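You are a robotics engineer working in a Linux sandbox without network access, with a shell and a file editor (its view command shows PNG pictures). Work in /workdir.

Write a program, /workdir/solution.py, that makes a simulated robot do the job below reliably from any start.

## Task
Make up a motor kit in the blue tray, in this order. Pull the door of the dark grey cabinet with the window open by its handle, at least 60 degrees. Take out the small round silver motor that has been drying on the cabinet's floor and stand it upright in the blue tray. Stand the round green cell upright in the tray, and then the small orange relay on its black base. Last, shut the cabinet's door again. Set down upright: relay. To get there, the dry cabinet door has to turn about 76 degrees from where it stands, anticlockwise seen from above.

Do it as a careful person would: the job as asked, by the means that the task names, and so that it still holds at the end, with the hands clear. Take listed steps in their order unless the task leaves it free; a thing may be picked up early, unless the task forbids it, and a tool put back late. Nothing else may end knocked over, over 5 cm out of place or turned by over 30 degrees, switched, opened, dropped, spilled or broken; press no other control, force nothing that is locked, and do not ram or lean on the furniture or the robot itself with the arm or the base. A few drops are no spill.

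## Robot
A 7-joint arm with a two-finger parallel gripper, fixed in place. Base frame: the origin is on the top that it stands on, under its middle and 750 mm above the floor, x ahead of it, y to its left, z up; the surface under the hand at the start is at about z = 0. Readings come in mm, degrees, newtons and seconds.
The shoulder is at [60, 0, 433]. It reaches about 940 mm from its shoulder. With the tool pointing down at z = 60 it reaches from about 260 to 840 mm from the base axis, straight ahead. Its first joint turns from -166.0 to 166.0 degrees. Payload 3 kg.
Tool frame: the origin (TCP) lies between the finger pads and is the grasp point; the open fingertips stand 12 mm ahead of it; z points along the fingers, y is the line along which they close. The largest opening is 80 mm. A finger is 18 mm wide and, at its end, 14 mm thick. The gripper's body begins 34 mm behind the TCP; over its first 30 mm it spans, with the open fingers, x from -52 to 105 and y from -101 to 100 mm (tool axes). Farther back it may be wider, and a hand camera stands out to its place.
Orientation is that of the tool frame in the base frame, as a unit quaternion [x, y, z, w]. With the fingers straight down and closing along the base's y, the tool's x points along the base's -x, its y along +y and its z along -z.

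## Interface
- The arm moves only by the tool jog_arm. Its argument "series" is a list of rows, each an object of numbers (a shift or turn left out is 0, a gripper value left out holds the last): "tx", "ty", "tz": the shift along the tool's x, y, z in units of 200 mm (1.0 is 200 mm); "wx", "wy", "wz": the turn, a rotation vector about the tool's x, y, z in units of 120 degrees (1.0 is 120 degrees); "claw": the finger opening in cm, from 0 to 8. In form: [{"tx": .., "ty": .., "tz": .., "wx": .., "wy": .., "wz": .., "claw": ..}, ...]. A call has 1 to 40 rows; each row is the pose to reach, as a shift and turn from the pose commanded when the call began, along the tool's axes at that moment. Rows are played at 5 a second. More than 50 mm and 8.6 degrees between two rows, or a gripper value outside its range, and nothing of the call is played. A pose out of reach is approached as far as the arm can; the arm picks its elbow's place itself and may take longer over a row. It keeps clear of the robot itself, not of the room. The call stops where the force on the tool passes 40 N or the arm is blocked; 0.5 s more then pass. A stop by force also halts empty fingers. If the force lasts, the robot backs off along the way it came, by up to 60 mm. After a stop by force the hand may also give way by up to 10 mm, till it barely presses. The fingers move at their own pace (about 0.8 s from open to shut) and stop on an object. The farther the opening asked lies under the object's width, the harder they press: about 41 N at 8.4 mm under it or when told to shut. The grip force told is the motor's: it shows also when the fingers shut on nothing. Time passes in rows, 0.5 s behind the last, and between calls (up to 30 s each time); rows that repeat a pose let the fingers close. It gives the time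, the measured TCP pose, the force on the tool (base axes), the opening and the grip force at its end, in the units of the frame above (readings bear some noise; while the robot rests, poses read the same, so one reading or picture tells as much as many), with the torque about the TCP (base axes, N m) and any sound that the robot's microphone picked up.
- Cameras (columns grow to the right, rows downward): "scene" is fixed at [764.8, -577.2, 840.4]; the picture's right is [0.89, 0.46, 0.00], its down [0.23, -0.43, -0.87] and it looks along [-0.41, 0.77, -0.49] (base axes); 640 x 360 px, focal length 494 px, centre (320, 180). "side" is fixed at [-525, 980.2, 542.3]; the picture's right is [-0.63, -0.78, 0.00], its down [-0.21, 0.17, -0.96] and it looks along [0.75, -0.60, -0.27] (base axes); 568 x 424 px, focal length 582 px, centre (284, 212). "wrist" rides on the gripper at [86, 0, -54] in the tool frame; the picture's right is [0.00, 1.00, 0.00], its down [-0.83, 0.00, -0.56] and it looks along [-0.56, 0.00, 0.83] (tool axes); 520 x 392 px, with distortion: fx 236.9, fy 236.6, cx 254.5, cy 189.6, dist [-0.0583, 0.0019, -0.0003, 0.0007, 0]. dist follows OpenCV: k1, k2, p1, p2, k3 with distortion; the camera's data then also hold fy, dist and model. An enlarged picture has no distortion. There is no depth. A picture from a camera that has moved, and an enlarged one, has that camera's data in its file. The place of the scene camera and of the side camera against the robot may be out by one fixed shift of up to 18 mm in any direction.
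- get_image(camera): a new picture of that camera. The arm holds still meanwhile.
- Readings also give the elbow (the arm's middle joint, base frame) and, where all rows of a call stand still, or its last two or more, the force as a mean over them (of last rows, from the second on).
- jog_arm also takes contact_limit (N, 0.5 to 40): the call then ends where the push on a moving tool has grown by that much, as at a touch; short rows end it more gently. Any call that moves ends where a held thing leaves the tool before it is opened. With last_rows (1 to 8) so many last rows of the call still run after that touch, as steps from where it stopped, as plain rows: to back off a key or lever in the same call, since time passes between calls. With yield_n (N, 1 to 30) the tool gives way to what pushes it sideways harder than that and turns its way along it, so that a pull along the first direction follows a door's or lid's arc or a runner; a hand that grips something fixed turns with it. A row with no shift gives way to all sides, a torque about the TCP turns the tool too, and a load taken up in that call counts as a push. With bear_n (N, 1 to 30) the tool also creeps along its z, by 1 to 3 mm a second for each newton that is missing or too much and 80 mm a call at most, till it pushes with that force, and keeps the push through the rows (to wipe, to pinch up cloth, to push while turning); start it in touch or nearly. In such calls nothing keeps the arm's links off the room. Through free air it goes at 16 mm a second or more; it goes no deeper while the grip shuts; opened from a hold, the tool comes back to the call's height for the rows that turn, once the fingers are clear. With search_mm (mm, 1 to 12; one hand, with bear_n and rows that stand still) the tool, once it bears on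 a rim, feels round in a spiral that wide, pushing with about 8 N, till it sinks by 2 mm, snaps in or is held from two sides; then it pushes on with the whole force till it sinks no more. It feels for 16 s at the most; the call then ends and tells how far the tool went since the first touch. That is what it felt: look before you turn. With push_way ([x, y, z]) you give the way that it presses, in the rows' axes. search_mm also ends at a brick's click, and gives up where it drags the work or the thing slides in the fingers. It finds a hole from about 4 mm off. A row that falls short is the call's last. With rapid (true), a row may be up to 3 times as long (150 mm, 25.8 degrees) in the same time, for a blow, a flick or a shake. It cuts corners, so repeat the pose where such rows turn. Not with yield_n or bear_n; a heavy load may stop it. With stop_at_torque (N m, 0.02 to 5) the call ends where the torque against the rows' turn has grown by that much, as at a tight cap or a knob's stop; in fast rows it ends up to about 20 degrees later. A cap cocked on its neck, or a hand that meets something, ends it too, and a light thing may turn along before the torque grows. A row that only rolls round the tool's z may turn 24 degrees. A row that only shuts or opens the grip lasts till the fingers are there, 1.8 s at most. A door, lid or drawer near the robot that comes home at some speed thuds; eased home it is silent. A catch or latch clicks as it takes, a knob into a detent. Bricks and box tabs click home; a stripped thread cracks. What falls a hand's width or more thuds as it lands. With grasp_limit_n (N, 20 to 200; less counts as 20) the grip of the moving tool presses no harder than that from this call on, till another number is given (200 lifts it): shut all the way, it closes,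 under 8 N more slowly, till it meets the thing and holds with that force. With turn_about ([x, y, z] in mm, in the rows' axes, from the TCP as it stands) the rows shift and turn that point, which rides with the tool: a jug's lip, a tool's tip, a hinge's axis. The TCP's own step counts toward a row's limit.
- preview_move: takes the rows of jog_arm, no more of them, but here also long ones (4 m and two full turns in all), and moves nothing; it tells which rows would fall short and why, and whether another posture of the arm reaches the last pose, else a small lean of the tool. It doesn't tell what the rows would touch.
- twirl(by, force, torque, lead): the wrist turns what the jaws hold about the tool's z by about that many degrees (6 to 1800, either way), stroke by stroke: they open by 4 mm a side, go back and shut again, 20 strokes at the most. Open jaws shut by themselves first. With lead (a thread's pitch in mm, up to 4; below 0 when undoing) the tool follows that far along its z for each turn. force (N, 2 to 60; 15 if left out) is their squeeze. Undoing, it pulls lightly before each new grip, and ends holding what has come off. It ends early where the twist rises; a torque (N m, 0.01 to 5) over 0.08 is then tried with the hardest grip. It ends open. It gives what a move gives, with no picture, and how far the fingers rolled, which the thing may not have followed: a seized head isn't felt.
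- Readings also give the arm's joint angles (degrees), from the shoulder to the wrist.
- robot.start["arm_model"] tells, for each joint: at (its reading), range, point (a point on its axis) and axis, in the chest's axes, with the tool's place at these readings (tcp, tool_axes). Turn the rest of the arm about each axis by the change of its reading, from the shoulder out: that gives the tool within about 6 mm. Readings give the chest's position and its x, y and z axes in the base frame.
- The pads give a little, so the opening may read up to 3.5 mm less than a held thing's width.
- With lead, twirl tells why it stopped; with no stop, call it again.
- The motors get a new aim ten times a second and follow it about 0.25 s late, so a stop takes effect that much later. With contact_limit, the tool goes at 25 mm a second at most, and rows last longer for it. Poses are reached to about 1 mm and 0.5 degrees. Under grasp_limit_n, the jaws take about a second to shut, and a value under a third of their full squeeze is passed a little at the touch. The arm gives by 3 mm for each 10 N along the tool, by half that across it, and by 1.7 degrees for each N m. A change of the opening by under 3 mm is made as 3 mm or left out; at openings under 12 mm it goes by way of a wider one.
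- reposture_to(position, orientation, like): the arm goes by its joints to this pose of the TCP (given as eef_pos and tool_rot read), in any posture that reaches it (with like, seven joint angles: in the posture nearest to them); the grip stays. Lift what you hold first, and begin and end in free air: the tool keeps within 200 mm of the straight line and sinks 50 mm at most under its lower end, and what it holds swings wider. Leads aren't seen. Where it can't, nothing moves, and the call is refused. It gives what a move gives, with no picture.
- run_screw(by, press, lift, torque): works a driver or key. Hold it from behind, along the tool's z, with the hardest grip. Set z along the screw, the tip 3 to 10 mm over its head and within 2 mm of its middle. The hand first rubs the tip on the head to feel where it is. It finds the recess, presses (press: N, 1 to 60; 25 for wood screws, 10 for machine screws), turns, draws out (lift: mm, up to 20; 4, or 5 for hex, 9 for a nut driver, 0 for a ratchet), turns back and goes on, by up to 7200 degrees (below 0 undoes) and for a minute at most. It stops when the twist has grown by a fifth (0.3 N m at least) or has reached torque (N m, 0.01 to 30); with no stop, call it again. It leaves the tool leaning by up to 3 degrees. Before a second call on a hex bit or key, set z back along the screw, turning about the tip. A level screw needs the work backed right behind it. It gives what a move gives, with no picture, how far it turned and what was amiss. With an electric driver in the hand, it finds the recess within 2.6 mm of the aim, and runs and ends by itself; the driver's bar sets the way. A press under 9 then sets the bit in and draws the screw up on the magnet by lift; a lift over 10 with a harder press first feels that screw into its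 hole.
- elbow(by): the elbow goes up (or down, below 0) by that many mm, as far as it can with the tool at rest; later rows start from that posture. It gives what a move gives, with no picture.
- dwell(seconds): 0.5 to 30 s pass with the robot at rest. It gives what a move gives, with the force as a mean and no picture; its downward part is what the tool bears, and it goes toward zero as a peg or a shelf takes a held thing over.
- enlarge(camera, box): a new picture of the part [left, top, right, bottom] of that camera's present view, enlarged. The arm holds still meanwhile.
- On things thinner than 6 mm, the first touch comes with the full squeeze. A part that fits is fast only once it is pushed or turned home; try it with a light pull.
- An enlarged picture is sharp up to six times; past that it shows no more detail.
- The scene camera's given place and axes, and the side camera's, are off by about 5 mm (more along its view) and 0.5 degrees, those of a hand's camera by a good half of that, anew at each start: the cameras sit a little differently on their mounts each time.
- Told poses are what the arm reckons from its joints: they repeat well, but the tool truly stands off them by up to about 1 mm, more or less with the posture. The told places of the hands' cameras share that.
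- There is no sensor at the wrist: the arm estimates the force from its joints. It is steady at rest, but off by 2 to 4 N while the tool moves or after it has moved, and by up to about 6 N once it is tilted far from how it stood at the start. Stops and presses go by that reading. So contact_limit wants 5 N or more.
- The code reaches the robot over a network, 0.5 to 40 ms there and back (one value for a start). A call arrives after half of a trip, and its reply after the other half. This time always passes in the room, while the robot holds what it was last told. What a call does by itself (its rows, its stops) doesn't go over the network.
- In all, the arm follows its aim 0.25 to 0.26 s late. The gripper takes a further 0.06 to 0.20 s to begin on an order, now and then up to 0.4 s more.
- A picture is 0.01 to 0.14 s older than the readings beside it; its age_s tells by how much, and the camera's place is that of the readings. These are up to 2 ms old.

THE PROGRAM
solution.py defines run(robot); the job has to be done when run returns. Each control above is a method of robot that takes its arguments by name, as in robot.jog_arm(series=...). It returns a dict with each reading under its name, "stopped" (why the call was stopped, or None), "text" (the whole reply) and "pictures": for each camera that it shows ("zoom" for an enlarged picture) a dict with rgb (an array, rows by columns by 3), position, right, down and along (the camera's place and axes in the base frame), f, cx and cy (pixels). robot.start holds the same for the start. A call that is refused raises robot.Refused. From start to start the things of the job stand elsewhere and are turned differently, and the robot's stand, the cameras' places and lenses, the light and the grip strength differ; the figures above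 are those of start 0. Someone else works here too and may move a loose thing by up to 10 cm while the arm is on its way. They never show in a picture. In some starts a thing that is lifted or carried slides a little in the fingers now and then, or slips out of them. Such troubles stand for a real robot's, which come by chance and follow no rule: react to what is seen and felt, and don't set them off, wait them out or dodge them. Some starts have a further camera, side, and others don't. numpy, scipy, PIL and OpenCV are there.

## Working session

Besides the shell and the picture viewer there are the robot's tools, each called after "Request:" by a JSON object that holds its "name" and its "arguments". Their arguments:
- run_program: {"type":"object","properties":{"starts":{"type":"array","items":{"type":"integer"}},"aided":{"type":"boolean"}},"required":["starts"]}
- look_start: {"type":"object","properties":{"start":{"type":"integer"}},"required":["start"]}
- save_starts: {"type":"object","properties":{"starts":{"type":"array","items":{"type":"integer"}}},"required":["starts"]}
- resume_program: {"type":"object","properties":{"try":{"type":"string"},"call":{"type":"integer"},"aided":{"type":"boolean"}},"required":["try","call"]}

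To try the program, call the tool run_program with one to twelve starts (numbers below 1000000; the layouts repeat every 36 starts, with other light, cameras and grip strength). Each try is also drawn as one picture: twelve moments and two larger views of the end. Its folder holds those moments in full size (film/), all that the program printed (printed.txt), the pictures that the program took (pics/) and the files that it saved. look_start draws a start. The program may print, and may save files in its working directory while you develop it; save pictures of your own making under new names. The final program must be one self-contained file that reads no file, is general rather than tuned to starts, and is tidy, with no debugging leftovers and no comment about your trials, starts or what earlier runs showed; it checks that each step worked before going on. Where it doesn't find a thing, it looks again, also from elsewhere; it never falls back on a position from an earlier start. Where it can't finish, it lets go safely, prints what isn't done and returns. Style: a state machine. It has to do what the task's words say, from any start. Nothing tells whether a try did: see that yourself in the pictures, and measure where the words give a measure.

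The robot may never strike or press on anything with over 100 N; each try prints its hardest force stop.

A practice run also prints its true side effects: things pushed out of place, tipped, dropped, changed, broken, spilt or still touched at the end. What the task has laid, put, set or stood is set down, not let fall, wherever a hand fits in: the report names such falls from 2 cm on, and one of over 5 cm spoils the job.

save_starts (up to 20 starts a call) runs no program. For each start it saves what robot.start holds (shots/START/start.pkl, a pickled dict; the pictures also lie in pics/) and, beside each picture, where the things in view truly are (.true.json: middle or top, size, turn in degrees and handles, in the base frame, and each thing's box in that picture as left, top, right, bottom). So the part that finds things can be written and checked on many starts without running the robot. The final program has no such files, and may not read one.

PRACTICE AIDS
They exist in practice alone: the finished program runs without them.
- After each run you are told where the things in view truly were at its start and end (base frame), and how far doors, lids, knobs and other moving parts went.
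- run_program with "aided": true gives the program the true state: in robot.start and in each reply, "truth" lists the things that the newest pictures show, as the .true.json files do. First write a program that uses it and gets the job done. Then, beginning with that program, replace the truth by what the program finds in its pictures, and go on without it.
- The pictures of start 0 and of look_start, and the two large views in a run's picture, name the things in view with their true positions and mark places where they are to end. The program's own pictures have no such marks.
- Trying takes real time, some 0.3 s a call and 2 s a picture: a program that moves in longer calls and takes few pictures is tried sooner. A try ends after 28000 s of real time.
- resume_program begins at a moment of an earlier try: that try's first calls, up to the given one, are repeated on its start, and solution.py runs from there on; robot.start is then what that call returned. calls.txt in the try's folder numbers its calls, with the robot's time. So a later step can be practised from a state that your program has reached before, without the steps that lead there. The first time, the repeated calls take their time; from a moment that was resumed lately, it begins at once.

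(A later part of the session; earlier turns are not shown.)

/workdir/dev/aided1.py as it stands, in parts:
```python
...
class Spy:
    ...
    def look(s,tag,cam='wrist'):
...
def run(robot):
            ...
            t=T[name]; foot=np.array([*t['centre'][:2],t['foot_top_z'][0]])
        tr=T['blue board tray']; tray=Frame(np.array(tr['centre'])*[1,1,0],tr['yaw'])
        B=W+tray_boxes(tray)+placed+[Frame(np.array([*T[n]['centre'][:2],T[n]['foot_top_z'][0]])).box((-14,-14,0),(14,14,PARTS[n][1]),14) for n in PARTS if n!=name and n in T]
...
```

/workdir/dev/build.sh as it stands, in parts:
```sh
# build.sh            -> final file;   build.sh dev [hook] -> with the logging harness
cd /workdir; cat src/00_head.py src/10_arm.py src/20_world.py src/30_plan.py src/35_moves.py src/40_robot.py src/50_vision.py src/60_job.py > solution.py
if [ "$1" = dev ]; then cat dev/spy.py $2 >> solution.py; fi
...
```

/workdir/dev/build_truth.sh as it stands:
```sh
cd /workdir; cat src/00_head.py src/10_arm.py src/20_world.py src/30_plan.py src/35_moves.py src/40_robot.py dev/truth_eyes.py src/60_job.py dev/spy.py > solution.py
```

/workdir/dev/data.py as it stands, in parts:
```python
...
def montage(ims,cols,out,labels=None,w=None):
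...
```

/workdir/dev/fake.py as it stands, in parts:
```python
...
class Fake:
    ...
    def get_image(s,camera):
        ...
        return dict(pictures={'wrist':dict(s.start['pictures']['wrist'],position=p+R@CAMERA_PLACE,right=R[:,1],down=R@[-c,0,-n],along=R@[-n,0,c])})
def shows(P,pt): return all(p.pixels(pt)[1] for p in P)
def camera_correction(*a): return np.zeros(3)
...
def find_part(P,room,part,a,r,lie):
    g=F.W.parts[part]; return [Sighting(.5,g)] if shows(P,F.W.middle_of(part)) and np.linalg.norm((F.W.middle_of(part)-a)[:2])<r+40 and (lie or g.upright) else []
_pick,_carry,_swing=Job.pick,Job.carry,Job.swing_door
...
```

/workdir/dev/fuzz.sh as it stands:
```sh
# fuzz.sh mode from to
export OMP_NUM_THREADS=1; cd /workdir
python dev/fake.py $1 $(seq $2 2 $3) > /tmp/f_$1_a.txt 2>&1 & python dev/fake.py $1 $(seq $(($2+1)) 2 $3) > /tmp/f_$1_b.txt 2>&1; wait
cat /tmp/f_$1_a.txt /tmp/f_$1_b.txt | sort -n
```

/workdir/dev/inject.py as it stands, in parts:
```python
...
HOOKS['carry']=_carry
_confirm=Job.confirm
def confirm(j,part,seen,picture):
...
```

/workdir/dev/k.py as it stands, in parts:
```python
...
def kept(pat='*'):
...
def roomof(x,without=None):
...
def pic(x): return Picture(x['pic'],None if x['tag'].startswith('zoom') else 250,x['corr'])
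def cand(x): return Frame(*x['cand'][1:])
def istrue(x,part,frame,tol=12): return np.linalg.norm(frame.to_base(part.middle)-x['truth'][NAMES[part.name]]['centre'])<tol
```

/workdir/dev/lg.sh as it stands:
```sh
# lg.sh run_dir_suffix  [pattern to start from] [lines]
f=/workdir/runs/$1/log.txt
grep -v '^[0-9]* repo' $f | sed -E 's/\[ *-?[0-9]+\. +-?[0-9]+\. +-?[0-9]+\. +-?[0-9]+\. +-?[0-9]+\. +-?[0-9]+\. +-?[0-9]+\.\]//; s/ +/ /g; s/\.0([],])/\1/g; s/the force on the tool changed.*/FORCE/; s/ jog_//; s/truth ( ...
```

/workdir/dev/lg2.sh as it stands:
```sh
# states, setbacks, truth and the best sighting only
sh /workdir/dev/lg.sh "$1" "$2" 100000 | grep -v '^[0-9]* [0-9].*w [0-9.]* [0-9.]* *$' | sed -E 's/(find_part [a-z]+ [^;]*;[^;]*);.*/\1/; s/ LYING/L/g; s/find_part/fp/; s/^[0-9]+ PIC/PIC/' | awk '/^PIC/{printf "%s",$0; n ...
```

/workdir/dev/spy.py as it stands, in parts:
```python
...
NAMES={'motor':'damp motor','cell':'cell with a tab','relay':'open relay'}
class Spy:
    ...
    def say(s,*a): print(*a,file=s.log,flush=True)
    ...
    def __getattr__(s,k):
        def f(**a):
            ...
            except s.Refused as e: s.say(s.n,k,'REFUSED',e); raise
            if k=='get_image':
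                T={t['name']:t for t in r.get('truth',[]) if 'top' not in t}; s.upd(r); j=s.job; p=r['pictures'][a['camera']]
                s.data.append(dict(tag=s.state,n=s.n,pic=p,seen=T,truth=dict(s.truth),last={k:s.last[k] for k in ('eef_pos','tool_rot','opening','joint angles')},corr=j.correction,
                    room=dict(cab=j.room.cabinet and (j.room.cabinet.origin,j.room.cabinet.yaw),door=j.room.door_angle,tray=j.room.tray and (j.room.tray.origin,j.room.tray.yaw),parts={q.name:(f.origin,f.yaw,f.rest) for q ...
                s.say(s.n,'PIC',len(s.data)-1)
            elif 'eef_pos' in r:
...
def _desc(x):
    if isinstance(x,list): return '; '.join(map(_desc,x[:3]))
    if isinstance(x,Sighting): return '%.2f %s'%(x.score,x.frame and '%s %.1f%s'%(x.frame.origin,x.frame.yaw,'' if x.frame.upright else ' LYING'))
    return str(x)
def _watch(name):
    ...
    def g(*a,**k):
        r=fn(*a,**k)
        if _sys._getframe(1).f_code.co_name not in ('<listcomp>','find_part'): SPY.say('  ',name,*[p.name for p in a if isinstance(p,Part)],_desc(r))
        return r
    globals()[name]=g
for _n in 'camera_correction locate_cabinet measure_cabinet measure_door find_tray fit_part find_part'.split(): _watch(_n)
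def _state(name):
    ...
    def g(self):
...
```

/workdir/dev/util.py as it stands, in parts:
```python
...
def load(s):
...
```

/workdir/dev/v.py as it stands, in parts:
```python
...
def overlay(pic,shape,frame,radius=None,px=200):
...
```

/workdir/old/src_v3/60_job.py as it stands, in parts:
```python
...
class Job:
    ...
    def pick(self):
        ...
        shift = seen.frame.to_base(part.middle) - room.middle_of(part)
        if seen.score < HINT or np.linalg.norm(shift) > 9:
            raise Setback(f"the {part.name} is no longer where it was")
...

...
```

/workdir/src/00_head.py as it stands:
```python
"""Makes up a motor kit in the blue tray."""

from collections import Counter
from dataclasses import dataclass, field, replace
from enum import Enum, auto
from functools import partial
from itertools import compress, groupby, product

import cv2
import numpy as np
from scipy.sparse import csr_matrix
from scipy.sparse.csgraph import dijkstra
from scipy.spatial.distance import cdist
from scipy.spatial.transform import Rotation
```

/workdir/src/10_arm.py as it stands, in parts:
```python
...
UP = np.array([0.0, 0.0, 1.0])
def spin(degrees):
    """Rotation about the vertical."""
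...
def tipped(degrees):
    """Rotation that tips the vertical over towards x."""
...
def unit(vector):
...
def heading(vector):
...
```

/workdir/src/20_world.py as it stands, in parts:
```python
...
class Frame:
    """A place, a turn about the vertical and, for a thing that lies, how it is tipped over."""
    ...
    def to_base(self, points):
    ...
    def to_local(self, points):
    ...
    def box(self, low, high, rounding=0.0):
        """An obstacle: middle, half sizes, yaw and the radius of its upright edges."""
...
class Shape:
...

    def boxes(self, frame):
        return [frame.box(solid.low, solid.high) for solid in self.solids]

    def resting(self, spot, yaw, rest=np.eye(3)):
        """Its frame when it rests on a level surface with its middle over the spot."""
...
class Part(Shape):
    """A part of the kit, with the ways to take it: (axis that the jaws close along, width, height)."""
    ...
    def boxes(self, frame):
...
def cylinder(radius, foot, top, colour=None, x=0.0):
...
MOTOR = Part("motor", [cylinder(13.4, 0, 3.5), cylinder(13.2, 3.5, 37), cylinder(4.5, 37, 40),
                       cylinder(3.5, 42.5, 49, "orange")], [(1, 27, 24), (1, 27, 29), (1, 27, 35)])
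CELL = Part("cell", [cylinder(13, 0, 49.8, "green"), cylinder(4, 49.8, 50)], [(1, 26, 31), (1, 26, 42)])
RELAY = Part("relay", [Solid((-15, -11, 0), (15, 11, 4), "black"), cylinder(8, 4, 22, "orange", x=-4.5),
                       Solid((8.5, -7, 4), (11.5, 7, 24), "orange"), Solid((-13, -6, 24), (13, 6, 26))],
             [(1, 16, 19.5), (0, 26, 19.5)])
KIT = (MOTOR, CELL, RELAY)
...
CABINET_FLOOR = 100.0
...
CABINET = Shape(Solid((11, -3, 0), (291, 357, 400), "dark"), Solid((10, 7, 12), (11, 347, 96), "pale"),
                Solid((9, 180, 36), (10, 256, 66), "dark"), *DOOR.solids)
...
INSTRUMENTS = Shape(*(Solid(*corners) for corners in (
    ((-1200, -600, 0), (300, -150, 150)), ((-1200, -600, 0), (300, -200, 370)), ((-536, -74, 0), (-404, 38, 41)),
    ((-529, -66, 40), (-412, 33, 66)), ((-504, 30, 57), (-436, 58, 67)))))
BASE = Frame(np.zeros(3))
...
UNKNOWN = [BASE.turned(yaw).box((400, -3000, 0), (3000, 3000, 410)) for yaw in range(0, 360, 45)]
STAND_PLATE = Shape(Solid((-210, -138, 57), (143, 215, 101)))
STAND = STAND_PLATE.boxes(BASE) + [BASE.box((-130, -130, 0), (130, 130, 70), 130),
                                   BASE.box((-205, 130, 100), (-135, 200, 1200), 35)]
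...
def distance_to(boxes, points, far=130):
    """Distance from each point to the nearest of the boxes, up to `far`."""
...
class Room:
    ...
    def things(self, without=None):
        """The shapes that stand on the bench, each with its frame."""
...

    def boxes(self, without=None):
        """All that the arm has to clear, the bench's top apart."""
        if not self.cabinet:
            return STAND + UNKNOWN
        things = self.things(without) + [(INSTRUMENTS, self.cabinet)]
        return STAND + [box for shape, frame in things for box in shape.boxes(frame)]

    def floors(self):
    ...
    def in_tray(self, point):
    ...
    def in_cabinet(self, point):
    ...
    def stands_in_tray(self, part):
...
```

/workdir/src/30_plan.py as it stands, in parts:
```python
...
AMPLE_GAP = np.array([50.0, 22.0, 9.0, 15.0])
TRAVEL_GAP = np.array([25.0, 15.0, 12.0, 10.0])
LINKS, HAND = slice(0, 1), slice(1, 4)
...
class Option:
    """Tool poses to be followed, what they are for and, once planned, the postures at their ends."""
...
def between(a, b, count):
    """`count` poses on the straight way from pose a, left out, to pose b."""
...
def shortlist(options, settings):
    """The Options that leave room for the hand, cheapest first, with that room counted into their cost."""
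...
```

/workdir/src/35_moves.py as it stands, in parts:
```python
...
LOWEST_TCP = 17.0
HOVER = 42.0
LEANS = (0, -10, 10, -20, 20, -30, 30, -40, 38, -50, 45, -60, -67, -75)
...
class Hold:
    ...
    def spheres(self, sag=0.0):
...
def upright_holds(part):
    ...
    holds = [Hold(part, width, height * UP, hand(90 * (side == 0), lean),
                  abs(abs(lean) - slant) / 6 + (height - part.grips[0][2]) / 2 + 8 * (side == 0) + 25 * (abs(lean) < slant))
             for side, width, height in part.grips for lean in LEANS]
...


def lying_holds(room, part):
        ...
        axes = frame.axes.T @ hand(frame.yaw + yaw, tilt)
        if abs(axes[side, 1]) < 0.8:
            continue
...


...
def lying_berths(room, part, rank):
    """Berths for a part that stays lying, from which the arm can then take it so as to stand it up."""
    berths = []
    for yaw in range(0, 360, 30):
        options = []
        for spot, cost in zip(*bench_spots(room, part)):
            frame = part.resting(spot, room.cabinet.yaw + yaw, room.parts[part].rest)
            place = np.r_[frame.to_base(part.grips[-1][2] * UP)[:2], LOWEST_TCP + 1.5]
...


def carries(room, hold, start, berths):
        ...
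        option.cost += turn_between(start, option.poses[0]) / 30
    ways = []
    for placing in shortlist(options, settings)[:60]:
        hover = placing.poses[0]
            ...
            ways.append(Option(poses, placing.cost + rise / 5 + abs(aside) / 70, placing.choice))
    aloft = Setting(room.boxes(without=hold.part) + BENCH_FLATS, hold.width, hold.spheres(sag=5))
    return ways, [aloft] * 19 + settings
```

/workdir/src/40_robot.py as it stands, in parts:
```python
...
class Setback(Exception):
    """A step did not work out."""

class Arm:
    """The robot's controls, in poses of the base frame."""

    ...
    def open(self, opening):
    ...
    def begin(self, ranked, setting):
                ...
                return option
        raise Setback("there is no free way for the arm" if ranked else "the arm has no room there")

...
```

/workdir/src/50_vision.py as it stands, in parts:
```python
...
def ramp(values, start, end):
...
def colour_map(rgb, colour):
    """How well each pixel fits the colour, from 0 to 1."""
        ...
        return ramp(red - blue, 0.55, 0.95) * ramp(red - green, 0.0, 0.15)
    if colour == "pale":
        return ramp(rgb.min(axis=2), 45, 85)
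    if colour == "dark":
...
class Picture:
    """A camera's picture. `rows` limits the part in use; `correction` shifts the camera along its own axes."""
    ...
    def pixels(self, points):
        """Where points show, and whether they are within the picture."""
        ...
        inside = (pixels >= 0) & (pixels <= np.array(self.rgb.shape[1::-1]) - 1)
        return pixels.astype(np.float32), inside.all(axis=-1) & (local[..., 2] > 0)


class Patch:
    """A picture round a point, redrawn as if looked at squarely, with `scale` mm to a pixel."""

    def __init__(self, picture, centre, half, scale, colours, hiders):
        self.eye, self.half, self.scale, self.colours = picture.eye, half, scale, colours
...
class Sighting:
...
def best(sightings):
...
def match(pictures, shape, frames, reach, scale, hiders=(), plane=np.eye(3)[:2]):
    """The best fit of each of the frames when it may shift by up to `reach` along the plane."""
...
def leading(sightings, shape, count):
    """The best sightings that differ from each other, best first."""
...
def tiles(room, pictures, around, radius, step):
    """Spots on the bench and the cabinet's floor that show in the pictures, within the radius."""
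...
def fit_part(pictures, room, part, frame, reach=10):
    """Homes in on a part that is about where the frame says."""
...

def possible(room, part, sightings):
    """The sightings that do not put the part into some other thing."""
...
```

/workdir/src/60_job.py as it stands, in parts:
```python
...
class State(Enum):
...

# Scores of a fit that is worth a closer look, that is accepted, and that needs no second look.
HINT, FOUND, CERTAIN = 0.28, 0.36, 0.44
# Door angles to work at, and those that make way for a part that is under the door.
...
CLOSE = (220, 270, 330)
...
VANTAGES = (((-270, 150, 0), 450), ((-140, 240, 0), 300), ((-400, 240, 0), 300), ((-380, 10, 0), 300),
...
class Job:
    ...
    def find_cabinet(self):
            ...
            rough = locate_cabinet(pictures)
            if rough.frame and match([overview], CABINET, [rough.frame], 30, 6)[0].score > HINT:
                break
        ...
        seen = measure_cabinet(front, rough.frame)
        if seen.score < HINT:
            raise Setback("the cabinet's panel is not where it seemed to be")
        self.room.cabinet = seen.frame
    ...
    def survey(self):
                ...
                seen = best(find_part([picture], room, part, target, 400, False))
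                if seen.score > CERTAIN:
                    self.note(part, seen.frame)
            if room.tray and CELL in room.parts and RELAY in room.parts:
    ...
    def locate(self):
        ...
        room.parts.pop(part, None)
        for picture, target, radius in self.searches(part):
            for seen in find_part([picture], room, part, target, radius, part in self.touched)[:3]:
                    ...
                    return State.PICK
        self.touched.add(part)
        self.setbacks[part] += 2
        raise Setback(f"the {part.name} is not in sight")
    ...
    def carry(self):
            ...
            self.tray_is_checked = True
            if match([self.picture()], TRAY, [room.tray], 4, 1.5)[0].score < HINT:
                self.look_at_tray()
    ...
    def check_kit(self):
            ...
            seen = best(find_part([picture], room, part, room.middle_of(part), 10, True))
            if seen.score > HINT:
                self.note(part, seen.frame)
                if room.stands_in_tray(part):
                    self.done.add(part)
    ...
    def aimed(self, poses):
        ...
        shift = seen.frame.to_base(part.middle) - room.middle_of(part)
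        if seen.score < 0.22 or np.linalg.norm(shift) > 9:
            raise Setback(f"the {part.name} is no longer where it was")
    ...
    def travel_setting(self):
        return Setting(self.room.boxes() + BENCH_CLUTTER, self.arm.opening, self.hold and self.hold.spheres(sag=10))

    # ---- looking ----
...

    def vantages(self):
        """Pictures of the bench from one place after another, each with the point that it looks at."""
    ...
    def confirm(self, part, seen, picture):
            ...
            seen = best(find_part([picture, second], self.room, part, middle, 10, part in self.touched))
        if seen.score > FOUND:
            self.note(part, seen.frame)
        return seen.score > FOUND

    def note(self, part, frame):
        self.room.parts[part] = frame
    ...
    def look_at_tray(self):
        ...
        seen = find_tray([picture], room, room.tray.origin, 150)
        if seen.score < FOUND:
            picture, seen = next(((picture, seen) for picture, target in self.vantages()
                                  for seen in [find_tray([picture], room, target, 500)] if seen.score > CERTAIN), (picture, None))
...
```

```bash
cd /workdir; python - <<'E'
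p='src/50_vision.py'; s=open(p).read()
s=s.replace('''    if colour == "pale":
''','''    if colour == "grey":
        return ramp(np.ptp([red, green, blue], axis=0), 0.4, 0.17)
    if colour == "pale":
''')
s=s.replace('''        return pixels.astype(np.float32), inside.all(axis=-1) & (local[..., 2] > 0)
''','''        return pixels.astype(np.float32), inside.all(axis=-1) & (local[..., 2] > 0)

    def tints(self, points, colour):
        """How well the colour fits where rows of points show."""
        rgb = cv2.remap(self.rgb, self.pixels(points)[0], None, cv2.INTER_LINEAR, borderMode=cv2.BORDER_REPLICATE)
        return colour_map(rgb, colour)
''')
old=s[s.index('def possible'):]
new='''def sheen(picture, frames):
    """What to add to the scores of lying motors. The can mirrors what is round it, so that it has
    few edges in the blue tray; only its crest is always grey."""
    axes = np.array([frame.to_base(np.linspace(6, 34, 8)[:, None] * UP) for frame in frames])
    along = np.array([frame.axes[:, 2] for frame in frames])[:, None]
    across = 20 * np.cross(along, UP)
    grey = np.sort(picture.tints(axes + 13 * (UP - along[..., 2:] * along), "grey"))[:, 1]
    blue = np.mean([picture.tints(axes + side * across, "blue").mean(axis=1) for side in (-1, 1)], axis=0)
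    return 0.2 * grey * blue - 0.25 * (1 - grey)


def weighed(pictures, room, part, sightings):
    """The sightings that do not put the part into some other thing, a lying motor's with its sheen counted in."""
    if not sightings:
        return []
    frames = [seen.frame for seen in sightings]
    others = [box for shape, frame in room.things(without=part) for box in shape.boxes(frame)]
    gaps = distance_to(others, [frame.to_base(np.linspace(9, part.size[2] - 9, 3)[:, None] * UP) for frame in frames])
    extras = np.mean([sheen(picture, frames) for picture in pictures], axis=0) * (part is MOTOR)
    return [Sighting(seen.score + extra * (not seen.frame.upright), seen.frame)
            for seen, extra, gap in zip(sightings, extras, gaps.min(axis=1)) if gap > 5]


def find_part(pictures, room, part, around, radius, may_lie):
    """The fits of a part within the radius and clear of other things, best first: upright or, if it may, lying."""
    poses = [(yaw, np.eye(3)) for yaw in range(0, 360, 360 if part.is_round else 24)]
    if may_lie:
        poses += product(range(0, 360, 24), part.lying_rests)
    hiders = room.things(without=part) + [(STAND_PLATE, BASE)]
    found = []
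    for spot in tiles(room, pictures, around, radius, 56):
        for upright in (True, False)[:1 + may_lie]:
            frames = [part.resting(spot, yaw, rest) for yaw, rest in poses if (rest[2, 2] > 0.9) == upright]
            found += match(pictures, part, frames, 36, 1.5, hiders)
    found = leading(weighed(pictures, room, part, found), part, 12)
    return leading(weighed(pictures, room, part, [fit_part(pictures, room, part, seen.frame) for seen in found]), part, 12)


'''
s=s.replace(old,new); open(p,'w').write(s)
E
cat > dev/t_zoom.py <<'E'
exec(open('/workdir/dev/k.py').read())
D=kept(); Z=[k for k,x in enumerate(D) if x['tag']=='zoom motor']
out=[]
for k in Z[int(sys.argv[1])::2]:
    x=D[k]; j=k
    while D[j]['tag'].startswith('zoom'): j-=2
    R=roomof(x,MOTOR); m=cand(x).to_base(MOTOR.middle); t=x['truth']['damp motor']; row=[]
    for P in ([D[j],D[k-1]],[x],[D[j],x]):
        S=find_part([pic(p) for p in P],R,MOTOR,m,10,True); T=[istrue(x,MOTOR,s.frame,7) and s.frame.upright==(t['tilt']<10) for s in S]
        row.append((max([s.score for s,b in zip(S,T) if b],default=0),max([s.score for s,b in zip(S,T) if not b],default=0)))
    out.append((x['run'][-2:],x['i'],istrue(x,MOTOR,cand(x)),np.array(row)))
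pickle.dump(out,open('/tmp/z%s.pkl'%sys.argv[1],'wb'))
E
export OMP_NUM_THREADS=1; python dev/t_zoom.py 0 & python dev/t_zoom.py 1; wait; python - <<'E'
import pickle,numpy as np
np.set_printoptions(precision=2,suppress=True,linewidth=200)
O=pickle.load(open('/tmp/z0.pkl','rb'))+pickle.load(open('/tmp/z1.pkl','rb'))
for v,name in enumerate(('1+2','zoom','1+zoom')):
    print(name,'true',np.sort([o[3][v,0] for o in O if o[2]])); print('   false',[(o[0],o[1],round(float(o[3][v,1]),2),o[2]) for o in sorted(O,key=lambda o:-o[3][v,1])[:8]])
E
```

```text
1+2 true [0.36 0.37 0.39 0.41 0.43 0.43 0.45 0.48 0.49 0.5  0.51 0.52 0.52 0.52 0.54 0.54 0.54 0.57 0.6  0.61]
   false [('38', 21, 0.45, np.True_), ('38', 63, 0.45, np.True_), ('38', 157, 0.44, np.True_), ('38', 208, 0.44, np.True_), ('38', 15, 0.44, np.True_), ('38', 114, 0.43, np.True_), ('45', 74, 0.42, np.True_), ('52', 25, 0.41, np.True_)]
zoom true [0.51 0.52 0.56 0.57 0.59 0.59 0.6  0.61 0.62 0.62 0.62 0.62 0.63 0.63 0.63 0.65 0.66 0.7  0.7  0.7 ]
   false [('38', 15, 0.47, np.True_), ('52', 25, 0.45, np.True_), ('38', 63, 0.44, np.True_), ('38', 157, 0.44, np.True_), ('38', 114, 0.44, np.True_), ('38', 21, 0.44, np.True_), ('52', 15, 0.43, np.True_), ('45', 33, 0.42, np.True_)]
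1+zoom true [0.4  0.46 0.48 0.48 0.49 0.5  0.5  0.52 0.52 0.53 0.54 0.56 0.57 0.58 0.58 0.58 0.6  0.61 0.63 0.63]
   false [('45', 74, 0.44, np.True_), ('38', 21, 0.44, np.True_), ('38', 15, 0.44, np.True_), ('38', 63, 0.43, np.True_), ('38', 114, 0.43, np.True_), ('38', 157, 0.43, np.True_), ('38', 208, 0.42, np.True_), ('52', 25, 0.4, np.True_)]
```

```bash
cd /workdir; cat > dev/t_first.py <<'E'
exec(open('/workdir/dev/k.py').read())
D=kept('016*'); K=[k for k,x in enumerate(D[:-1]) if x['tag']=='locate motor' and not D[k+1]['tag'].startswith('zoom') and x['i']>5]
for k in K[int(sys.argv[1])::2]:
    x=D[k]; t=x['truth']['damp motor']; c=np.array(t['centre'],float); P=pic(x); R=roomof(x,MOTOR)
    if not P.pixels(c)[1] or x['i']>110: continue
    hid=distance_to([b for s,f in R.things() for b in s.boxes(f)],np.linspace(P.eye,c+10*UP,200)[:-3]).min()<0
    t0=time.time(); S=find_part([P],R,MOTOR,c,200,True); T=[istrue(x,MOTOR,s.frame,14) for s in S]
    print(x['run'][-2:],x['i'],'L' if t['tilt']>10 else 'U','T' if R.in_tray(c) else 'B','hid' if hid else '','d%.0f'%np.linalg.norm(c-P.eye),'rank',T.index(True) if any(T) else '-','%.2f'%max([s.score for s,b in zip(S,T) if b],default=0),'false %.2f'%max([s.score for s,b in zip(S,T) if not b],default=0),flush=True)
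E
export OMP_NUM_THREADS=1; python dev/t_first.py 0 >/tmp/a & python dev/t_first.py 1 >/tmp/b; wait; cat /tmp/a /tmp/b | sort -k1,1n -k2,2n | paste - - 
```

```text
36 6 U B  d245 rank 0 0.47 false 0.29	38 6 L T  d309 rank 0 0.44 false 0.24
38 13 L T  d201 rank 0 0.47 false 0.24	38 18 L T  d501 rank 0 0.42 false 0.19
38 19 L T  d299 rank 0 0.57 false 0.16	38 36 L T  d309 rank 0 0.43 false 0.25
38 58 L T  d501 rank 0 0.39 false 0.27	38 61 L T  d298 rank 0 0.54 false 0.22
38 109 L T  d501 rank 0 0.40 false 0.24	40 7 U B  d280 rank 0 0.48 false 0.36
40 9 L B  d342 rank 0 0.41 false 0.23	40 13 L B  d284 rank 0 0.42 false 0.27
45 6 U B  d263 rank 0 0.49 false 0.19	45 8 U T  d312 rank 0 0.38 false 0.29
45 12 L T  d345 rank 0 0.43 false 0.25	45 17 L T  d210 rank 0 0.72 false 0.22
45 24 L T  d492 rank 0 0.38 false 0.26	45 31 L T  d294 rank 0 0.54 false 0.28
45 36 L T  d411 rank 0 0.44 false 0.38	45 57 L T hid d718 rank 1 0.19 false 0.21
45 65 L T  d337 rank 0 0.35 false 0.26	45 72 L T  d197 rank 0 0.74 false 0.31
45 76 L B  d322 rank 0 0.29 false 0.17	51 6 U T  d310 rank 0 0.44 false 0.21
52 6 L T  d315 rank 0 0.41 false 0.27	52 13 L T  d226 rank 0 0.52 false 0.19
52 16 L T  d448 rank 0 0.41 false 0.32	52 23 L T  d297 rank 0 0.51 false 0.16
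52 30 L T  d425 rank 0 0.47 false 0.22	52 51 L T hid d684 rank - 0.00 false 0.19
52 59 L T  d315 rank 0 0.43 false 0.26	52 66 L T  d226 rank 0 0.55 false 0.21
54 6 U B  d269 rank 0 0.46 false 0.31	54 8 L B  d322 rank 0 0.43 false 0.27
59 6 L B  d327 rank 0 0.38 false 0.23	59 12 L B  d316 rank 0 0.29 false 0.20
59 19 L B  d258 rank 0 0.44 false 0.25	60 6 U B  d309 rank 0 0.37 false 0.24
60 12 U B  d313 rank 0 0.45 false 0.27	63 6 L B  d309 rank 0 0.42 false 0.24
```

```bash
cd /workdir
for s in 45 21 52 40 54 63; do echo "== $s"; sh dev/lg2.sh 016_start$s "STATE pick motor" 4000 | grep -v '^ fp\|ZOOM\|^PIC [0-9]* f\|STATE locate\|STATE recover\|STATE check\|F \[.*w 2.*FORCE' | sed -n '1,/STATE pick cell/p' | sed -E 's/yaw [-0-9.]+ //; s/ \[-?[0-9]+, [0-9]+\]$//; s/STATE //; s/blue board //; s/ motor//; s/SETBACK/!!/; s/stopped in row.*left the tool.*/LEFT/; s/, /,/g' | uniq | cut -c1-70 | tr '\n' '|' ; echo; done
```

```text
== 45
pick | [652,548,125] tilt 0|!! the is no longer where it was|pick | [584,475,124] tilt 0|carry w27 [ 0. 0. 24.] lean 40|INJECT plan 0.9839760180424414| [419,462,93] tilt 1|INJECT drop| [418,461,28] tilt 0| tray [376,495,15] tilt 0|!! what the jaws held has slipped|pick | [418,462,28] tilt 0|63 199.2 [425.6 454.9 72.3] F [-0.3,-1.1,1.5] w 0.0 31.2 LEFT| [426,498,17] tilt 90| tray [378,497,15] tilt 0|!! what the jaws held has slipped| [410,507,17] tilt 90|!! the is not in sight|pick | [411,507,16] tilt 90| [411,506,64] tilt 90|carry w27 [-5.1 0. 24. ] lean 90| [234,327,55] tilt 90|set_down w27 [-5.1 0. 24. ] lean 90| [234,326,13] tilt 90| [234,327,17] tilt 90| [234,326,13] tilt 90| [234,327,13] tilt 90|pick | [233,327,13] tilt 90| [237,335,58] tilt 90|carry w27 [-5.1 0. 35. ] lean 65| [357,506,68] tilt 0|PIC 80set_down w27 [-5.1 0. 35. ] lean 65|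 [358,506,28] tilt 0| tray [378,498,15] tilt 0| [358,506,30] tilt 0| [358,506,28] tilt 0| tray [379,498,15] tilt 0|pick cell |
== 21
pick | [638,0,132] tilt 0|carry w27 [ 0. 0. 24.] lean 30|INJECT plan None -0.1015553325864639| [591,7,70] tilt 0| [590,7,70] tilt 0|PIC 6set_down w27 [ 0. 0. 24.] lean 30| [591,7,28] tilt 0| [591,7,31] tilt 0| [591,6,28] tilt 0|pick cell |
== 52
pick | [573,-572,125] tilt 0| [525,-525,134] tilt 0|carry w27 [ 0. 0. 24.] lean 30|INJECT plan 0.6050886902010434| [537,-467,69] tilt 0| [537,-467,96] tilt 0|INJECT drop| [512,-434,17] tilt 90| tray [520,-428,15] tilt 0|!! what the jaws held has slipped|!! the is not in sight|pick | [513,-433,16] tilt 90| [507,-427,62] tilt 90|carry w27 [-5.1 -0. 35. ] lean 65| [538,-397,75] tilt 1|PIC 70set_down w27 [-5.1 -0. 35. ] lean 65| [539,-398,28] tilt 1| [539,-398,30] tilt 1| [539,-398,28] tilt 1| [539,-398,28] tilt 0|pick cell |
== 40
pick | [785,-17,125] tilt 0|!! the is no longer where it was|pick | [785,-16,125] tilt 0| [641,-17,133] tilt 0|carry w27 [ 0. 0. 24.] lean 50|INJECT plan 0.9026481027871086|53 174.4 [610.5 -40.1 69. ] F [1,0.2,-1] w 0.0 22.9 LEFT| [654,-3,14] tilt 90|!! what the jaws held has slipped|pick | [655,-5,14] tilt 90| [645,-10,58] tilt 90|carry w27 [-8.6 0. 17. ] lean 125| [318,59,126] tilt 90|INJECT drop|71 223.9 [315. 54.2 134.3] F [0.4,-0.5,-1] w 74.9 0.0 ['heard: thud'] | [318,59,14] tilt 90|!! what the jaws held has slipped|pick | [319,58,13] tilt 90| [324,66,59] tilt 90|carry w27 [-5.1 -0. 35. ] lean 65| [508,17,71] tilt 1|PIC 17set_down w27 [-5.1 -0. 35. ] lean 65| [508,16,28] tilt 1| [508,16,31] tilt 1| [508,16,28] tilt 1| [508,16,28] tilt 0|pick cell |
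== 54
pick | [549,488,125] tilt 0| [554,487,125] tilt 0|!! the is no longer where it was| [594,475,125] tilt 0|pick | [594,476,125] tilt 0| [513,395,132] tilt 0|carry w27 [ 0. 0. 24.] lean 50|INJECT plan 0.41530581535636957| [420,401,99] tilt 0|INJECT drop| [438,349,14] tilt 90| tray [308,399,15] tilt 0| [457,339,14] tilt 90|!! what the jaws held has slipped|pick | [468,340,14] tilt 88| [460,336,61] tilt 88|carry w27 [-5.1 0. 35. ] lean 65| [299,423,63] tilt 6|PIC 12set_down w27 [-5.1 0. 35. ] lean 65| [299,423,29] tilt 5| tray [309,399,15] tilt 0| [299,423,32] tilt 5| [299,423,29] tilt 5| [299,422,28] tilt 0|pick cell |
== 63
pick | [588,1,133] tilt 1|carry w27 [ 0. 0. 24.] lean 30|INJECT plan -0.13863351881891667|INJECT drop|42 147.4 [590. 1.6 131.8] F [0.2,1.5,1.9] w 75.3 0.1 ['heard: thud'] | [549,-33,14] tilt 90|!! what the jaws held has slipped|pick | [549,-32,14] tilt 90| [544,-37,60] tilt 90|carry w27 [-5.1 -0. 35. ] lean 70| [466,96,69] tilt 0|PIC 10set_down w27 [-5.1 -0. 35. ] lean 70| [465,96,28] tilt 0| [465,96,30] tilt 0| [465,96,28] tilt 0|pick cell |
```

```bash
cd /workdir; python - <<'E'
def edit(p,*pairs):
    s=open(p).read()
    for a,b in pairs:
        if isinstance(a,tuple): a=s[s.index(a[0]):s.index(a[1]) if a[1] else None]
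        assert a in s,(p,a); s=s.replace(a,b)
    open(p,'w').write(s)
open('dev/ed.py','w').write('''def edit(p,*pairs):
    p='/workdir/'+p; s=open(p).read()
    for a,b in pairs:
        if isinstance(a,tuple): a=s[s.index(a[0]):s.index(a[1],s.index(a[0])) if a[1] else None]
        assert a in s,(p,a); s=s.replace(a,b)
    open(p,'w').write(s)
''')
edit('src/20_world.py',
 ('[(1, 26, 31), (1, 26, 42)])','[(1, 26, 31), (1, 26, 36), (1, 26, 42)])'),
 ('''CELL = Part("cell", [cylinder(13, 0, 49.8, "green"), cylinder(4, 49.8, 50)], ''','''CELL = Part("cell", [cylinder(13, 0, 49.8, "green"), cylinder(4, 49.8, 50)],
            '''),
 ('''    def boxes(self, frame):
        return [frame.box(self.low, self.high, self.high[0]''','''    def end_for_end(self, frame):
        """The frame that puts it in the same place with its top and its foot swapped."""
        return Frame(frame.to_base(self.size[2] * UP), frame.yaw + 180, spin(180) @ frame.rest @ tipped(180))

    def boxes(self, frame):
        return [frame.box(self.low, self.high, self.high[0]'''),
 ('''    def boxes(self, without=None):
        """All that the arm has to clear, the bench's top apart."""
        if not self.cabinet:
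            return STAND + UNKNOWN
        things = self.things(without) + [(INSTRUMENTS, self.cabinet)]
        return STAND + [box for shape, frame in things for box in shape.boxes(frame)]
''','''    def solids(self, without=None):
        return [box for shape, frame in self.things(without) for box in shape.boxes(frame)]

    def boxes(self, without=None):
        """All that the arm has to clear, the bench's top apart."""
        return STAND + (self.solids(without) + INSTRUMENTS.boxes(self.cabinet) if self.cabinet else UNKNOWN)
'''))
edit('src/30_plan.py',('TRAVEL_GAP = np.array([25.0, 15.0, 12.0, 10.0])','TRAVEL_GAP = np.array([25.0, 15.0, 12.0, 18.0])'))
edit('src/35_moves.py',
 ('HOVER = 42.0','HOVER = 46.0'),
 ('(height - part.grips[0][2]) / 2 + 8','0.8 * (height - part.grips[0][2]) + 8'),
 ('if abs(axes[side, 1]) < 0.8:','if abs(axes[side, 1]) < 0.95:'),
 ('''        found = []
        for rise, aside in product((1.5, 5, 7.5), (0, 5, -5) if side == 2 else (0,)):
            place = np.r_[frame.to_base(height * UP)[:2], floor + LOWEST_TCP + rise] + aside * spin(frame.yaw)[:, 1]
''','''        found, (x, y, z) = [], frame.to_base(height * UP)
        for rise, aside in product((1.5, 5, 7.5), (0, 5, -5) if side == 2 else (0,)):
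            place = [x, y, max(floor + LOWEST_TCP, z) + rise] + aside * spin(frame.yaw)[:, 1]
'''),
 ('''    berths = []
    for yaw in range(0, 360, 30):''','''    berths, rest = [], max(part.lying_rests, key=lambda rest: rest[2] @ room.parts[part].rest[2])
    for yaw in range(0, 360, 30):'''),
 ('room.cabinet.yaw + yaw, room.parts[part].rest)','room.cabinet.yaw + yaw, rest)'),
 (('''    ways = []
    for placing in shortlist''','''    aloft ='''),'''    ways, shares = [], np.linspace(0, 1, 21)[1:, None]
    for placing in shortlist(options, settings)[:60]:
        hover = placing.poses[0]
        bulge = (4 * shares * (1 - shares)) ** 0.8 * spin(heading(hover[0] - start[0]))[:, 1]
        turning = [axes for _, axes in between(start, hover, len(shares))]
        for rise, aside in product((0, 30, 70), (0, 60, -60, 140, -140, 220, -220, 300, -300)):
            first, last = (np.r_[place[:2], hover[0][2] + rise] for place, _ in (start, hover))
            poses = [(first, start[1]), *zip(first + shares * (last - first) + aside * bulge, turning), *placing.poses]
            ways.append(Option(poses, placing.cost + rise / 5 + abs(aside) / 60, placing.choice))
'''),
 ('hold.spheres(sag=5))\n    return ways, [aloft] * 19 + settings','hold.spheres(sag=10))\n    return ways, [aloft] * (1 + len(shares)) + settings'))
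edit('src/40_robot.py',
 ('''class Arm:''','''class NoRoom(Setback):
    """The arm has no way to where it should go, and has stayed where it was."""


class Arm:'''),
 ('raise Setback("there is no free way','raise NoRoom("there is no free way'))
edit('src/50_vision.py',
 (('def weighed','def find_part'),'''def core_gaps(room, part, frames):
    """For each frame, the distance from the part's axis to the nearest other thing."""
    cores = [frame.to_base(np.linspace(9, part.size[2] - 9, 5)[:, None] * UP) for frame in frames]
    return distance_to(room.solids(without=part), cores).min(axis=1)


def weighed(pictures, room, part, sightings):
    """The sightings that do not put the part into some other thing, a lying motor's with its sheen counted in."""
    if not sightings:
        return []
    frames = [seen.frame for seen in sightings]
    extras = np.mean([sheen(picture, frames) for picture in pictures], axis=0) * (part is MOTOR)
    return [Sighting(seen.score + extra * (not seen.frame.upright), seen.frame)
            for seen, extra, gap in zip(sightings, extras, core_gaps(room, part, frames)) if gap > 5]


def leaning_fits(pictures, room, part, frame):
    """Fits of a round part that rests with one end on some other thing, about where it seems to lie."""
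    if frame.upright or not part.is_round or core_gaps(room, part, [frame])[0] > 30:
        return []
    frames = [part.resting(frame.to_base(part.middle), frame.yaw, tipped(tilt)) for tilt in (45, 58, 72, 108, 122, 135)]
    fits = [fit_part(pictures, room, part, frame, reach=16) for frame in frames]
    gaps = core_gaps(room, part, [seen.frame for seen in fits])
    return [Sighting(seen.score - 0.03, seen.frame) for seen, gap in zip(fits, gaps) if gap < 18]


'''),
 (('''    found = leading(weighed(pictures, room, part, found), part, 12)''',None),'''    found = [fit_part(pictures, room, part, seen.frame) for seen in leading(weighed(pictures, room, part, found), part, 8)]
    for seen in leading(found, part, 3):
        found += leaning_fits(pictures, room, part, seen.frame)
    return leading(weighed(pictures, room, part, found), part, 8)


def cell_by_its_tab(picture, room, frame):
    """A lying cell's frame with its top at the end that has the metal tab; None if neither end shows."""
    disc = np.array([[(x, y, CELL.size[2]) for x, y in product(range(-8, 9), repeat=2) if np.hypot(x, y) <= 8]])
    for end in (frame, CELL.end_for_end(frame)):
        face = end.to_base(disc)
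        middle = face.mean(axis=(0, 1))
        if (unit(picture.eye - middle) @ end.axes[:, 2] > 0.35 and picture.pixels(face)[1].all()
                and distance_to(room.solids(without=CELL), np.linspace(middle, picture.eye, 200)).min() > 5):
            return end if picture.tints(face, "green").mean() < 0.75 else CELL.end_for_end(end)
    return None


'''))
edit('src/00_head.py',('from dataclasses','from contextlib import suppress\nfrom dataclasses'))
edit('src/60_job.py',
 ('''# Scores of a fit that is worth a closer look, that is accepted, and that needs no second look.
HINT, FOUND, CERTAIN = 0.28, 0.36, 0.44''','''# Scores of a fit that is worth a closer look, that bears out what was expected, and that holds by itself.
HINT, FOUND, CERTAIN = 0.24, 0.3, 0.45'''),
 ('match([overview], CABINET, [rough.frame], 30, 6)[0].score > HINT','match([overview], CABINET, [rough.frame], 30, 6)[0].score > FOUND'),
 ('''        if seen.score < HINT:
            raise Setback("the cabinet's panel''','''        if seen.score < FOUND:
            raise Setback("the cabinet's panel'''),
 ('[room.tray], 4, 1.5)[0].score < HINT','[room.tray], 4, 1.5)[0].score < FOUND'),
 ('''            if seen.score > HINT:
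                self.note(part, seen.frame)
                if room''','''            if seen.score > FOUND:
                self.note(part, seen.frame)
                if room'''),
 ('''        if seen.score < FOUND:
            picture, seen = next(''','''        if seen.score < CERTAIN:
            picture, seen = next('''),
 ('if seen.score < 0.22 or','if seen.score < HINT or'),
 ('self.hold.spheres(sag=10))','self.hold.spheres(sag=16))'),
 (('    def vantages','    def note'),'''    def enlarged(self, picture, target):
        """The surroundings of a point in the present view, enlarged."""
        half = np.array([80, 60]) * picture.focal / np.linalg.norm(target - picture.eye)
        middle = np.clip(picture.pixels(target)[0], half, np.array(picture.rgb.shape[1::-1]) - half)
        reply = self.robot.enlarge(camera="wrist", box=[int(edge) for edge in (*(middle - half), *(middle + half))])
        return Picture(reply["pictures"]["zoom"], correction=self.correction)

    def vantages(self):
        """Pictures of the bench from one place after another, each with the point that it looks at."""
        cabinet = self.room.cabinet
        yaws = cabinet.yaw + np.array([90, -90, 70, -70, 45, -45, 0])
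        for point, distance in VANTAGES:
            target = cabinet.to_base(point)
            with suppress(NoRoom):
                yield self.view(target, yaws, (5, 20, 35), (distance, distance - 40, distance + 60)), target

    def searches(self, part):
        """Pictures to look for a part in, each with the middle and the radius of the search."""
        shelf = self.room.cabinet.to_base((70, 190, CABINET_FLOOR + 20))
        target = self.whereabouts.get(part, shelf if part is MOTOR else None)
        if target is not None:
            with suppress(NoRoom):
                picture = self.view_close(target, distances=(320, 280, 240) if part in self.touched else CLOSE)
                yield picture, target, 200
                if not self.room.in_cabinet(target):
                    yield self.view_close(target, heading(picture.axes[:, 0]), (40, 25, 10)), target, 170
        for picture, target in self.vantages():
            yield picture, target, 350
        if part is MOTOR:
            yield self.view_close(shelf), shelf, 250

    def confirm(self, part, seen, picture):
        """Notes where the part is, if it shows plainly or an enlarged look from another side bears it out."""
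        middle = seen.frame.to_base(part.middle)
        if seen.score < CERTAIN or not seen.frame.upright or np.linalg.norm(middle - picture.eye) > 340:
            yaw = heading(picture.axes[:, 0]) if seen.frame.upright else seen.frame.yaw
            try:
                picture = self.enlarged(self.view_close(middle, yaw, (40, 25, 10)), middle)
            except NoRoom:
                return False
            seen = best(find_part([picture], self.room, part, middle, 10, part in self.touched))
        if seen.score < CERTAIN:
            return False
        self.note(part, seen.frame)
        if part is CELL and not seen.frame.upright:
            self.note(part, self.tab_on_top(seen.frame, picture))
        return True

    def tab_on_top(self, frame, picture):
        """A lying cell's frame the right way round, for which its ends are looked at if need be."""
        found = cell_by_its_tab(picture, self.room, frame)
        for end in (frame, CELL.end_for_end(frame)):
            top = end.to_base(CELL.size[2] * UP)
            if not found:
                with suppress(NoRoom):
                    picture = self.view(top, end.yaw + np.array([180, 160, 200, 140, 220]), (45, 35, 55), CLOSE)
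                    found = cell_by_its_tab(self.enlarged(picture, top), self.room, frame)
        return found or frame

'''))
E
cat > dev/t_cell.py <<'E'
exec(open('/workdir/dev/k.py').read())
D=kept(); ims=[];lab=[]
for k,x in enumerate(D):
    if x['tag']=='zoom cell':
        R=roomof(x,CELL); c=np.array(x['truth']['cell with a tab']['centre'],float); P=pic(x); t0=time.time()
        S=find_part([P],R,CELL,c,10,True); f=S[0].frame; g=cell_by_its_tab(P,R,f)
        print(x['run'][-2:],x['i'],x['truth']['cell with a tab']['tilt'],['%.2f/%.0f/%.0f'%(s.score,np.degrees(np.arccos(s.frame.rest[2,2])),np.linalg.norm(s.frame.to_base(CELL.middle)-c)) for s in S[:3]],g and ('same' if g is f else 'flip',round(g.yaw%360)),'%.1fs'%(time.time()-t0))
        ims.append(overlay(P,CELL,g or f)); lab.append(x['run'][-2:]+' %d'%x['i'])
montage(ims,10,'/workdir/dev/a.png',lab,w=180)
E
python dev/t_cell.py
```

```text
36 15 90 ['0.79/90/1', '0.72/90/0', '0.40/0/19'] ('flip', 214) 0.6s
59 34 57 ['0.83/122/2', '0.82/58/2', '0.33/122/3'] None 1.2s
59 36 57 ['0.83/58/2', '0.82/122/2', '0.35/72/7'] None 1.1s
59 39 57 ['0.78/122/2', '0.77/58/2', '0.54/0/1'] None 0.9s
59 44 57 ['0.82/58/2', '0.34/122/3', '0.28/0/3'] None 0.8s
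59 50 90 ['0.77/90/1', '0.74/90/1', '0.42/0/13'] None 0.9s
64 12 90 ['0.80/90/1', '0.74/90/2', '0.44/0/19'] ('flip', 288) 0.3s
64 16 90 ['0.84/90/1', '0.76/90/1', '0.48/0/18'] ('flip', 270) 0.4s
64 20 90 ['0.83/90/1', '0.77/90/1', '0.48/0/18'] ('flip', 270) 0.4s
64 24 90 ['0.76/90/0', '0.74/90/1', '0.40/0/19'] ('flip', 254) 0.4s
```

View /workdir/dev/a.png

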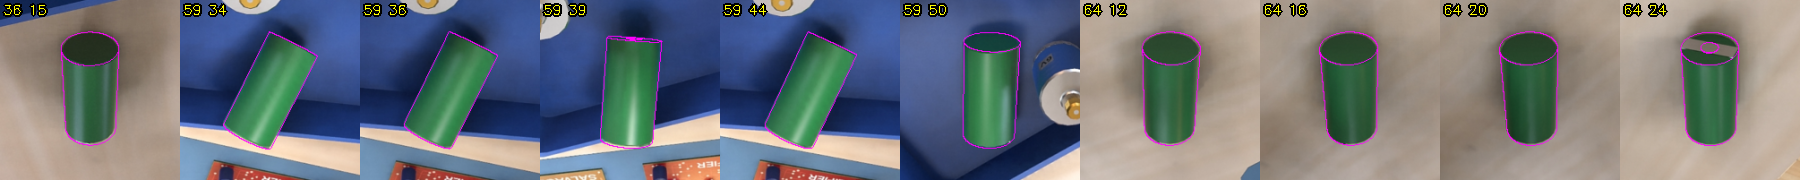

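```bash
cd /workdir; cat > dev/t_false.py <<'E'
exec(open('/workdir/dev/k.py').read())
D=kept('016*'); Z=[x for x in D if x['tag']=='zoom motor' and not istrue(x,MOTOR,cand(x))]; seen=[]; U=[]
for x in Z:
    m=Frame(*x['room']['cab']).to_local(cand(x).origin)
    if sum(np.linalg.norm(m-q)<40 for q in seen)<2: seen.append(m); U.append(x)
part=KIT[int(sys.argv[1])]; out=[]
for x in U:
    R=roomof(x,part); c=cand(x).origin; S=[s for s in find_part([pic(x)],R,part,c,20,True) if not istrue(x,part,s.frame,40)] if NAMES[part.name] in x['truth'] else []
    if S: out.append((round(float(S[0].score),2),x['run'][-2:],x['i'],'U' if S[0].frame.upright else 'L',R.cabinet.to_local(S[0].frame.origin)[:2].round().tolist()))
print(part.name,len(U),sorted(out,reverse=True)[:8])
E
export OMP_NUM_THREADS=1; timeout 560 python dev/t_false.py 1 & timeout 560 python dev/t_false.py 2; wait
for p in motor cell relay; do echo "fit $p: $(grep -h "fit_part $p" runs/01[16]*/log.txt | awk '{print $3 ($NF=="LYING"?"L":"")}' | sort -n | head -22 | tr '\n' ' ')"; done
for p in motor cell relay; do echo "first $p: $(grep -h -A8 "STATE locate $p" runs/011*/log.txt runs/016*/log.txt | grep find_part | awk -F';' '$1!~/LYING/{split($1,a," "); print a[3]}' | sort -n | awk 'NR%2' | tr '\n' ' ')"; done
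```

```text
cell 32 [(0.35, '38', 33, 'L', [-528.0, -19.0]), (0.34, '45', 49, 'U', [-624.0, -30.0]), (0.3, '38', 79, 'L', [-135.0, -25.0]), (0.3, '38', 65, 'L', [-465.0, 424.0]), (0.29, '38', 12, 'L', [-185.0, 95.0]), (0.29, '38', 8, 'L', [-182.0, 110.0]), (0.28, '45', 42, 'L', [-186.0, 110.0]), (0.28, '38', 89, 'L', [-523.0, -9.0])]
relay 32 [(0.36, '38', 33, 'L', [-525.0, -55.0]), (0.32, '38', 117, 'L', [-549.0, 13.0]), (0.31, '38', 68, 'L', [-244.0, 72.0]), (0.3, '45', 49, 'L', [-609.0, -47.0]), (0.3, '38', 89, 'L', [-569.0, 8.0]), (0.3, '38', 77, 'L', [-627.0, -178.0]), (0.3, '38', 28, 'L', [-243.0, 72.0]), (0.3, '38', 10, 'L', [-94.0, 67.0])]
fit motor: -0.00 0.05 0.05 0.06 0.08 0.23L 0.32L 0.33L 0.36L 0.47 0.50 0.50 0.50 0.51 0.51 0.51 0.51 0.52 0.52 0.52 0.52 0.52 
fit cell: 0.05 0.28L 0.29L 0.40 0.51L 0.54 0.54 0.58 0.59 0.59 0.59 0.60 0.60 0.62 0.63 0.63 0.65 0.65 0.66L 0.67 0.68 0.68 
fit relay: 0.07 0.48 0.57 0.60 0.61 0.62 0.62 0.63 0.63 0.63 0.63 0.64 0.64 0.65 0.66 0.68 0.68 0.68 0.68 0.69 0.69 0.69 
first motor: 0.38 0.44 0.46 0.46 0.47 0.48 0.49 0.49 0.50 0.51 0.52 0.53 0.55 0.56 0.60 0.62 
first cell: 0.37 0.52 0.55 0.56 0.57 0.58 0.60 0.61 0.61 0.62 0.65 0.66 
first relay: 0.46 0.51 0.53 0.54 0.55 0.57 0.57 0.58 0.59 0.60 0.60 0.61 0.62 0.63 0.63 0.64 0.64 0.65 0.65 0.68 0.69 0.72 
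```

```bash
cd /workdir; python - <<'E'
exec(open('dev/ed.py').read())
edit('src/60_job.py',
 ('HINT, FOUND, CERTAIN = 0.24, 0.3, 0.45','''HINT, FOUND, CERTAIN = 0.23, 0.3, 0.45
# The cell needs more than the others, as a green circuit board comes close to it.
PART_IS_CERTAIN = {MOTOR: CERTAIN, CELL: 0.52, RELAY: CERTAIN}'''),
 ('''                if seen.score > CERTAIN:
                    self.note(part, seen.frame)''','''                if seen.score > PART_IS_CERTAIN[part]:
                    self.note(part, seen.frame)'''),
 ('if seen.score < CERTAIN or not seen.frame.upright','if seen.score < PART_IS_CERTAIN[part] or not seen.frame.upright'),
 ('''        if seen.score < CERTAIN:
            return False''','''        if seen.score < PART_IS_CERTAIN[part]:
            return False'''),
 (('        for picture, target, radius in self.searches(part):','        self.touched.add(part)\n        self.setbacks'),'''        checked = []
        for picture, target, radius in self.searches(part):
            for seen in find_part([picture], room, part, target, radius, part in self.touched)[:3]:
                middle = seen.frame.to_base(part.middle)
                if seen.score < (CERTAIN if any(np.linalg.norm(middle - other) < 25 for other in checked) else HINT):
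                    continue
                checked.append(middle)
                if not self.confirm(part, seen, picture):
                    continue
                if part in self.set_in_tray and room.stands_in_tray(part):
                    self.done.add(part)
                    return State.CHOOSE
                return State.PICK
'''))
edit('dev/fake.py',('def shows(P,pt)','''    def enlarge(s,camera,box):
        assert 0<=box[0]<box[2]<=520 and 0<=box[1]<box[3]<=392,box
        return dict(pictures={'zoom':s.get_image(camera)['pictures']['wrist']})
def cell_by_its_tab(p,room,f): return f
def shows(P,pt)'''),('return [Sighting(.5,g)] if','return [Sighting(.6,g)] if'))
edit('dev/spy.py',("if k=='get_image':","if k in('get_image','enlarge'):"),("p=r['pictures'][a['camera']]","p=r['pictures']['zoom' if k=='enlarge' else a['camera']]"),("dict(tag=s.state,","dict(tag=('zoom ' if k=='enlarge' else '')+s.state,"),("s.say(s.n,'PIC',len","s.say(s.n,'PIC' if k=='get_image' else 'PICZ',len"),
 ("'camera_correction locate","'cell_by_its_tab camera_correction locate"),("not in ('<listcomp>','find_part')","not in ('<listcomp>','find_part','leaning_fits')"),
 ("    return str(x)","    if isinstance(x,Frame): return '%s %.0f'%(x.origin,x.yaw)\n    return str(x)"),("'' if x.frame.upright else ' LYING'","'' if x.frame.upright else ' LYING%.0f'%np.degrees(np.arccos(x.frame.rest[2,2]))"))
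edit('dev/inject.py',(('_confirm=Job',None),''))
E
(sh dev/fuzz.sh plain 0 35 | cut -c1-160) > /tmp/o.txt 2>&1 & sleep 575; cat /tmp/o.txt | wc -l
```

```text
0
```

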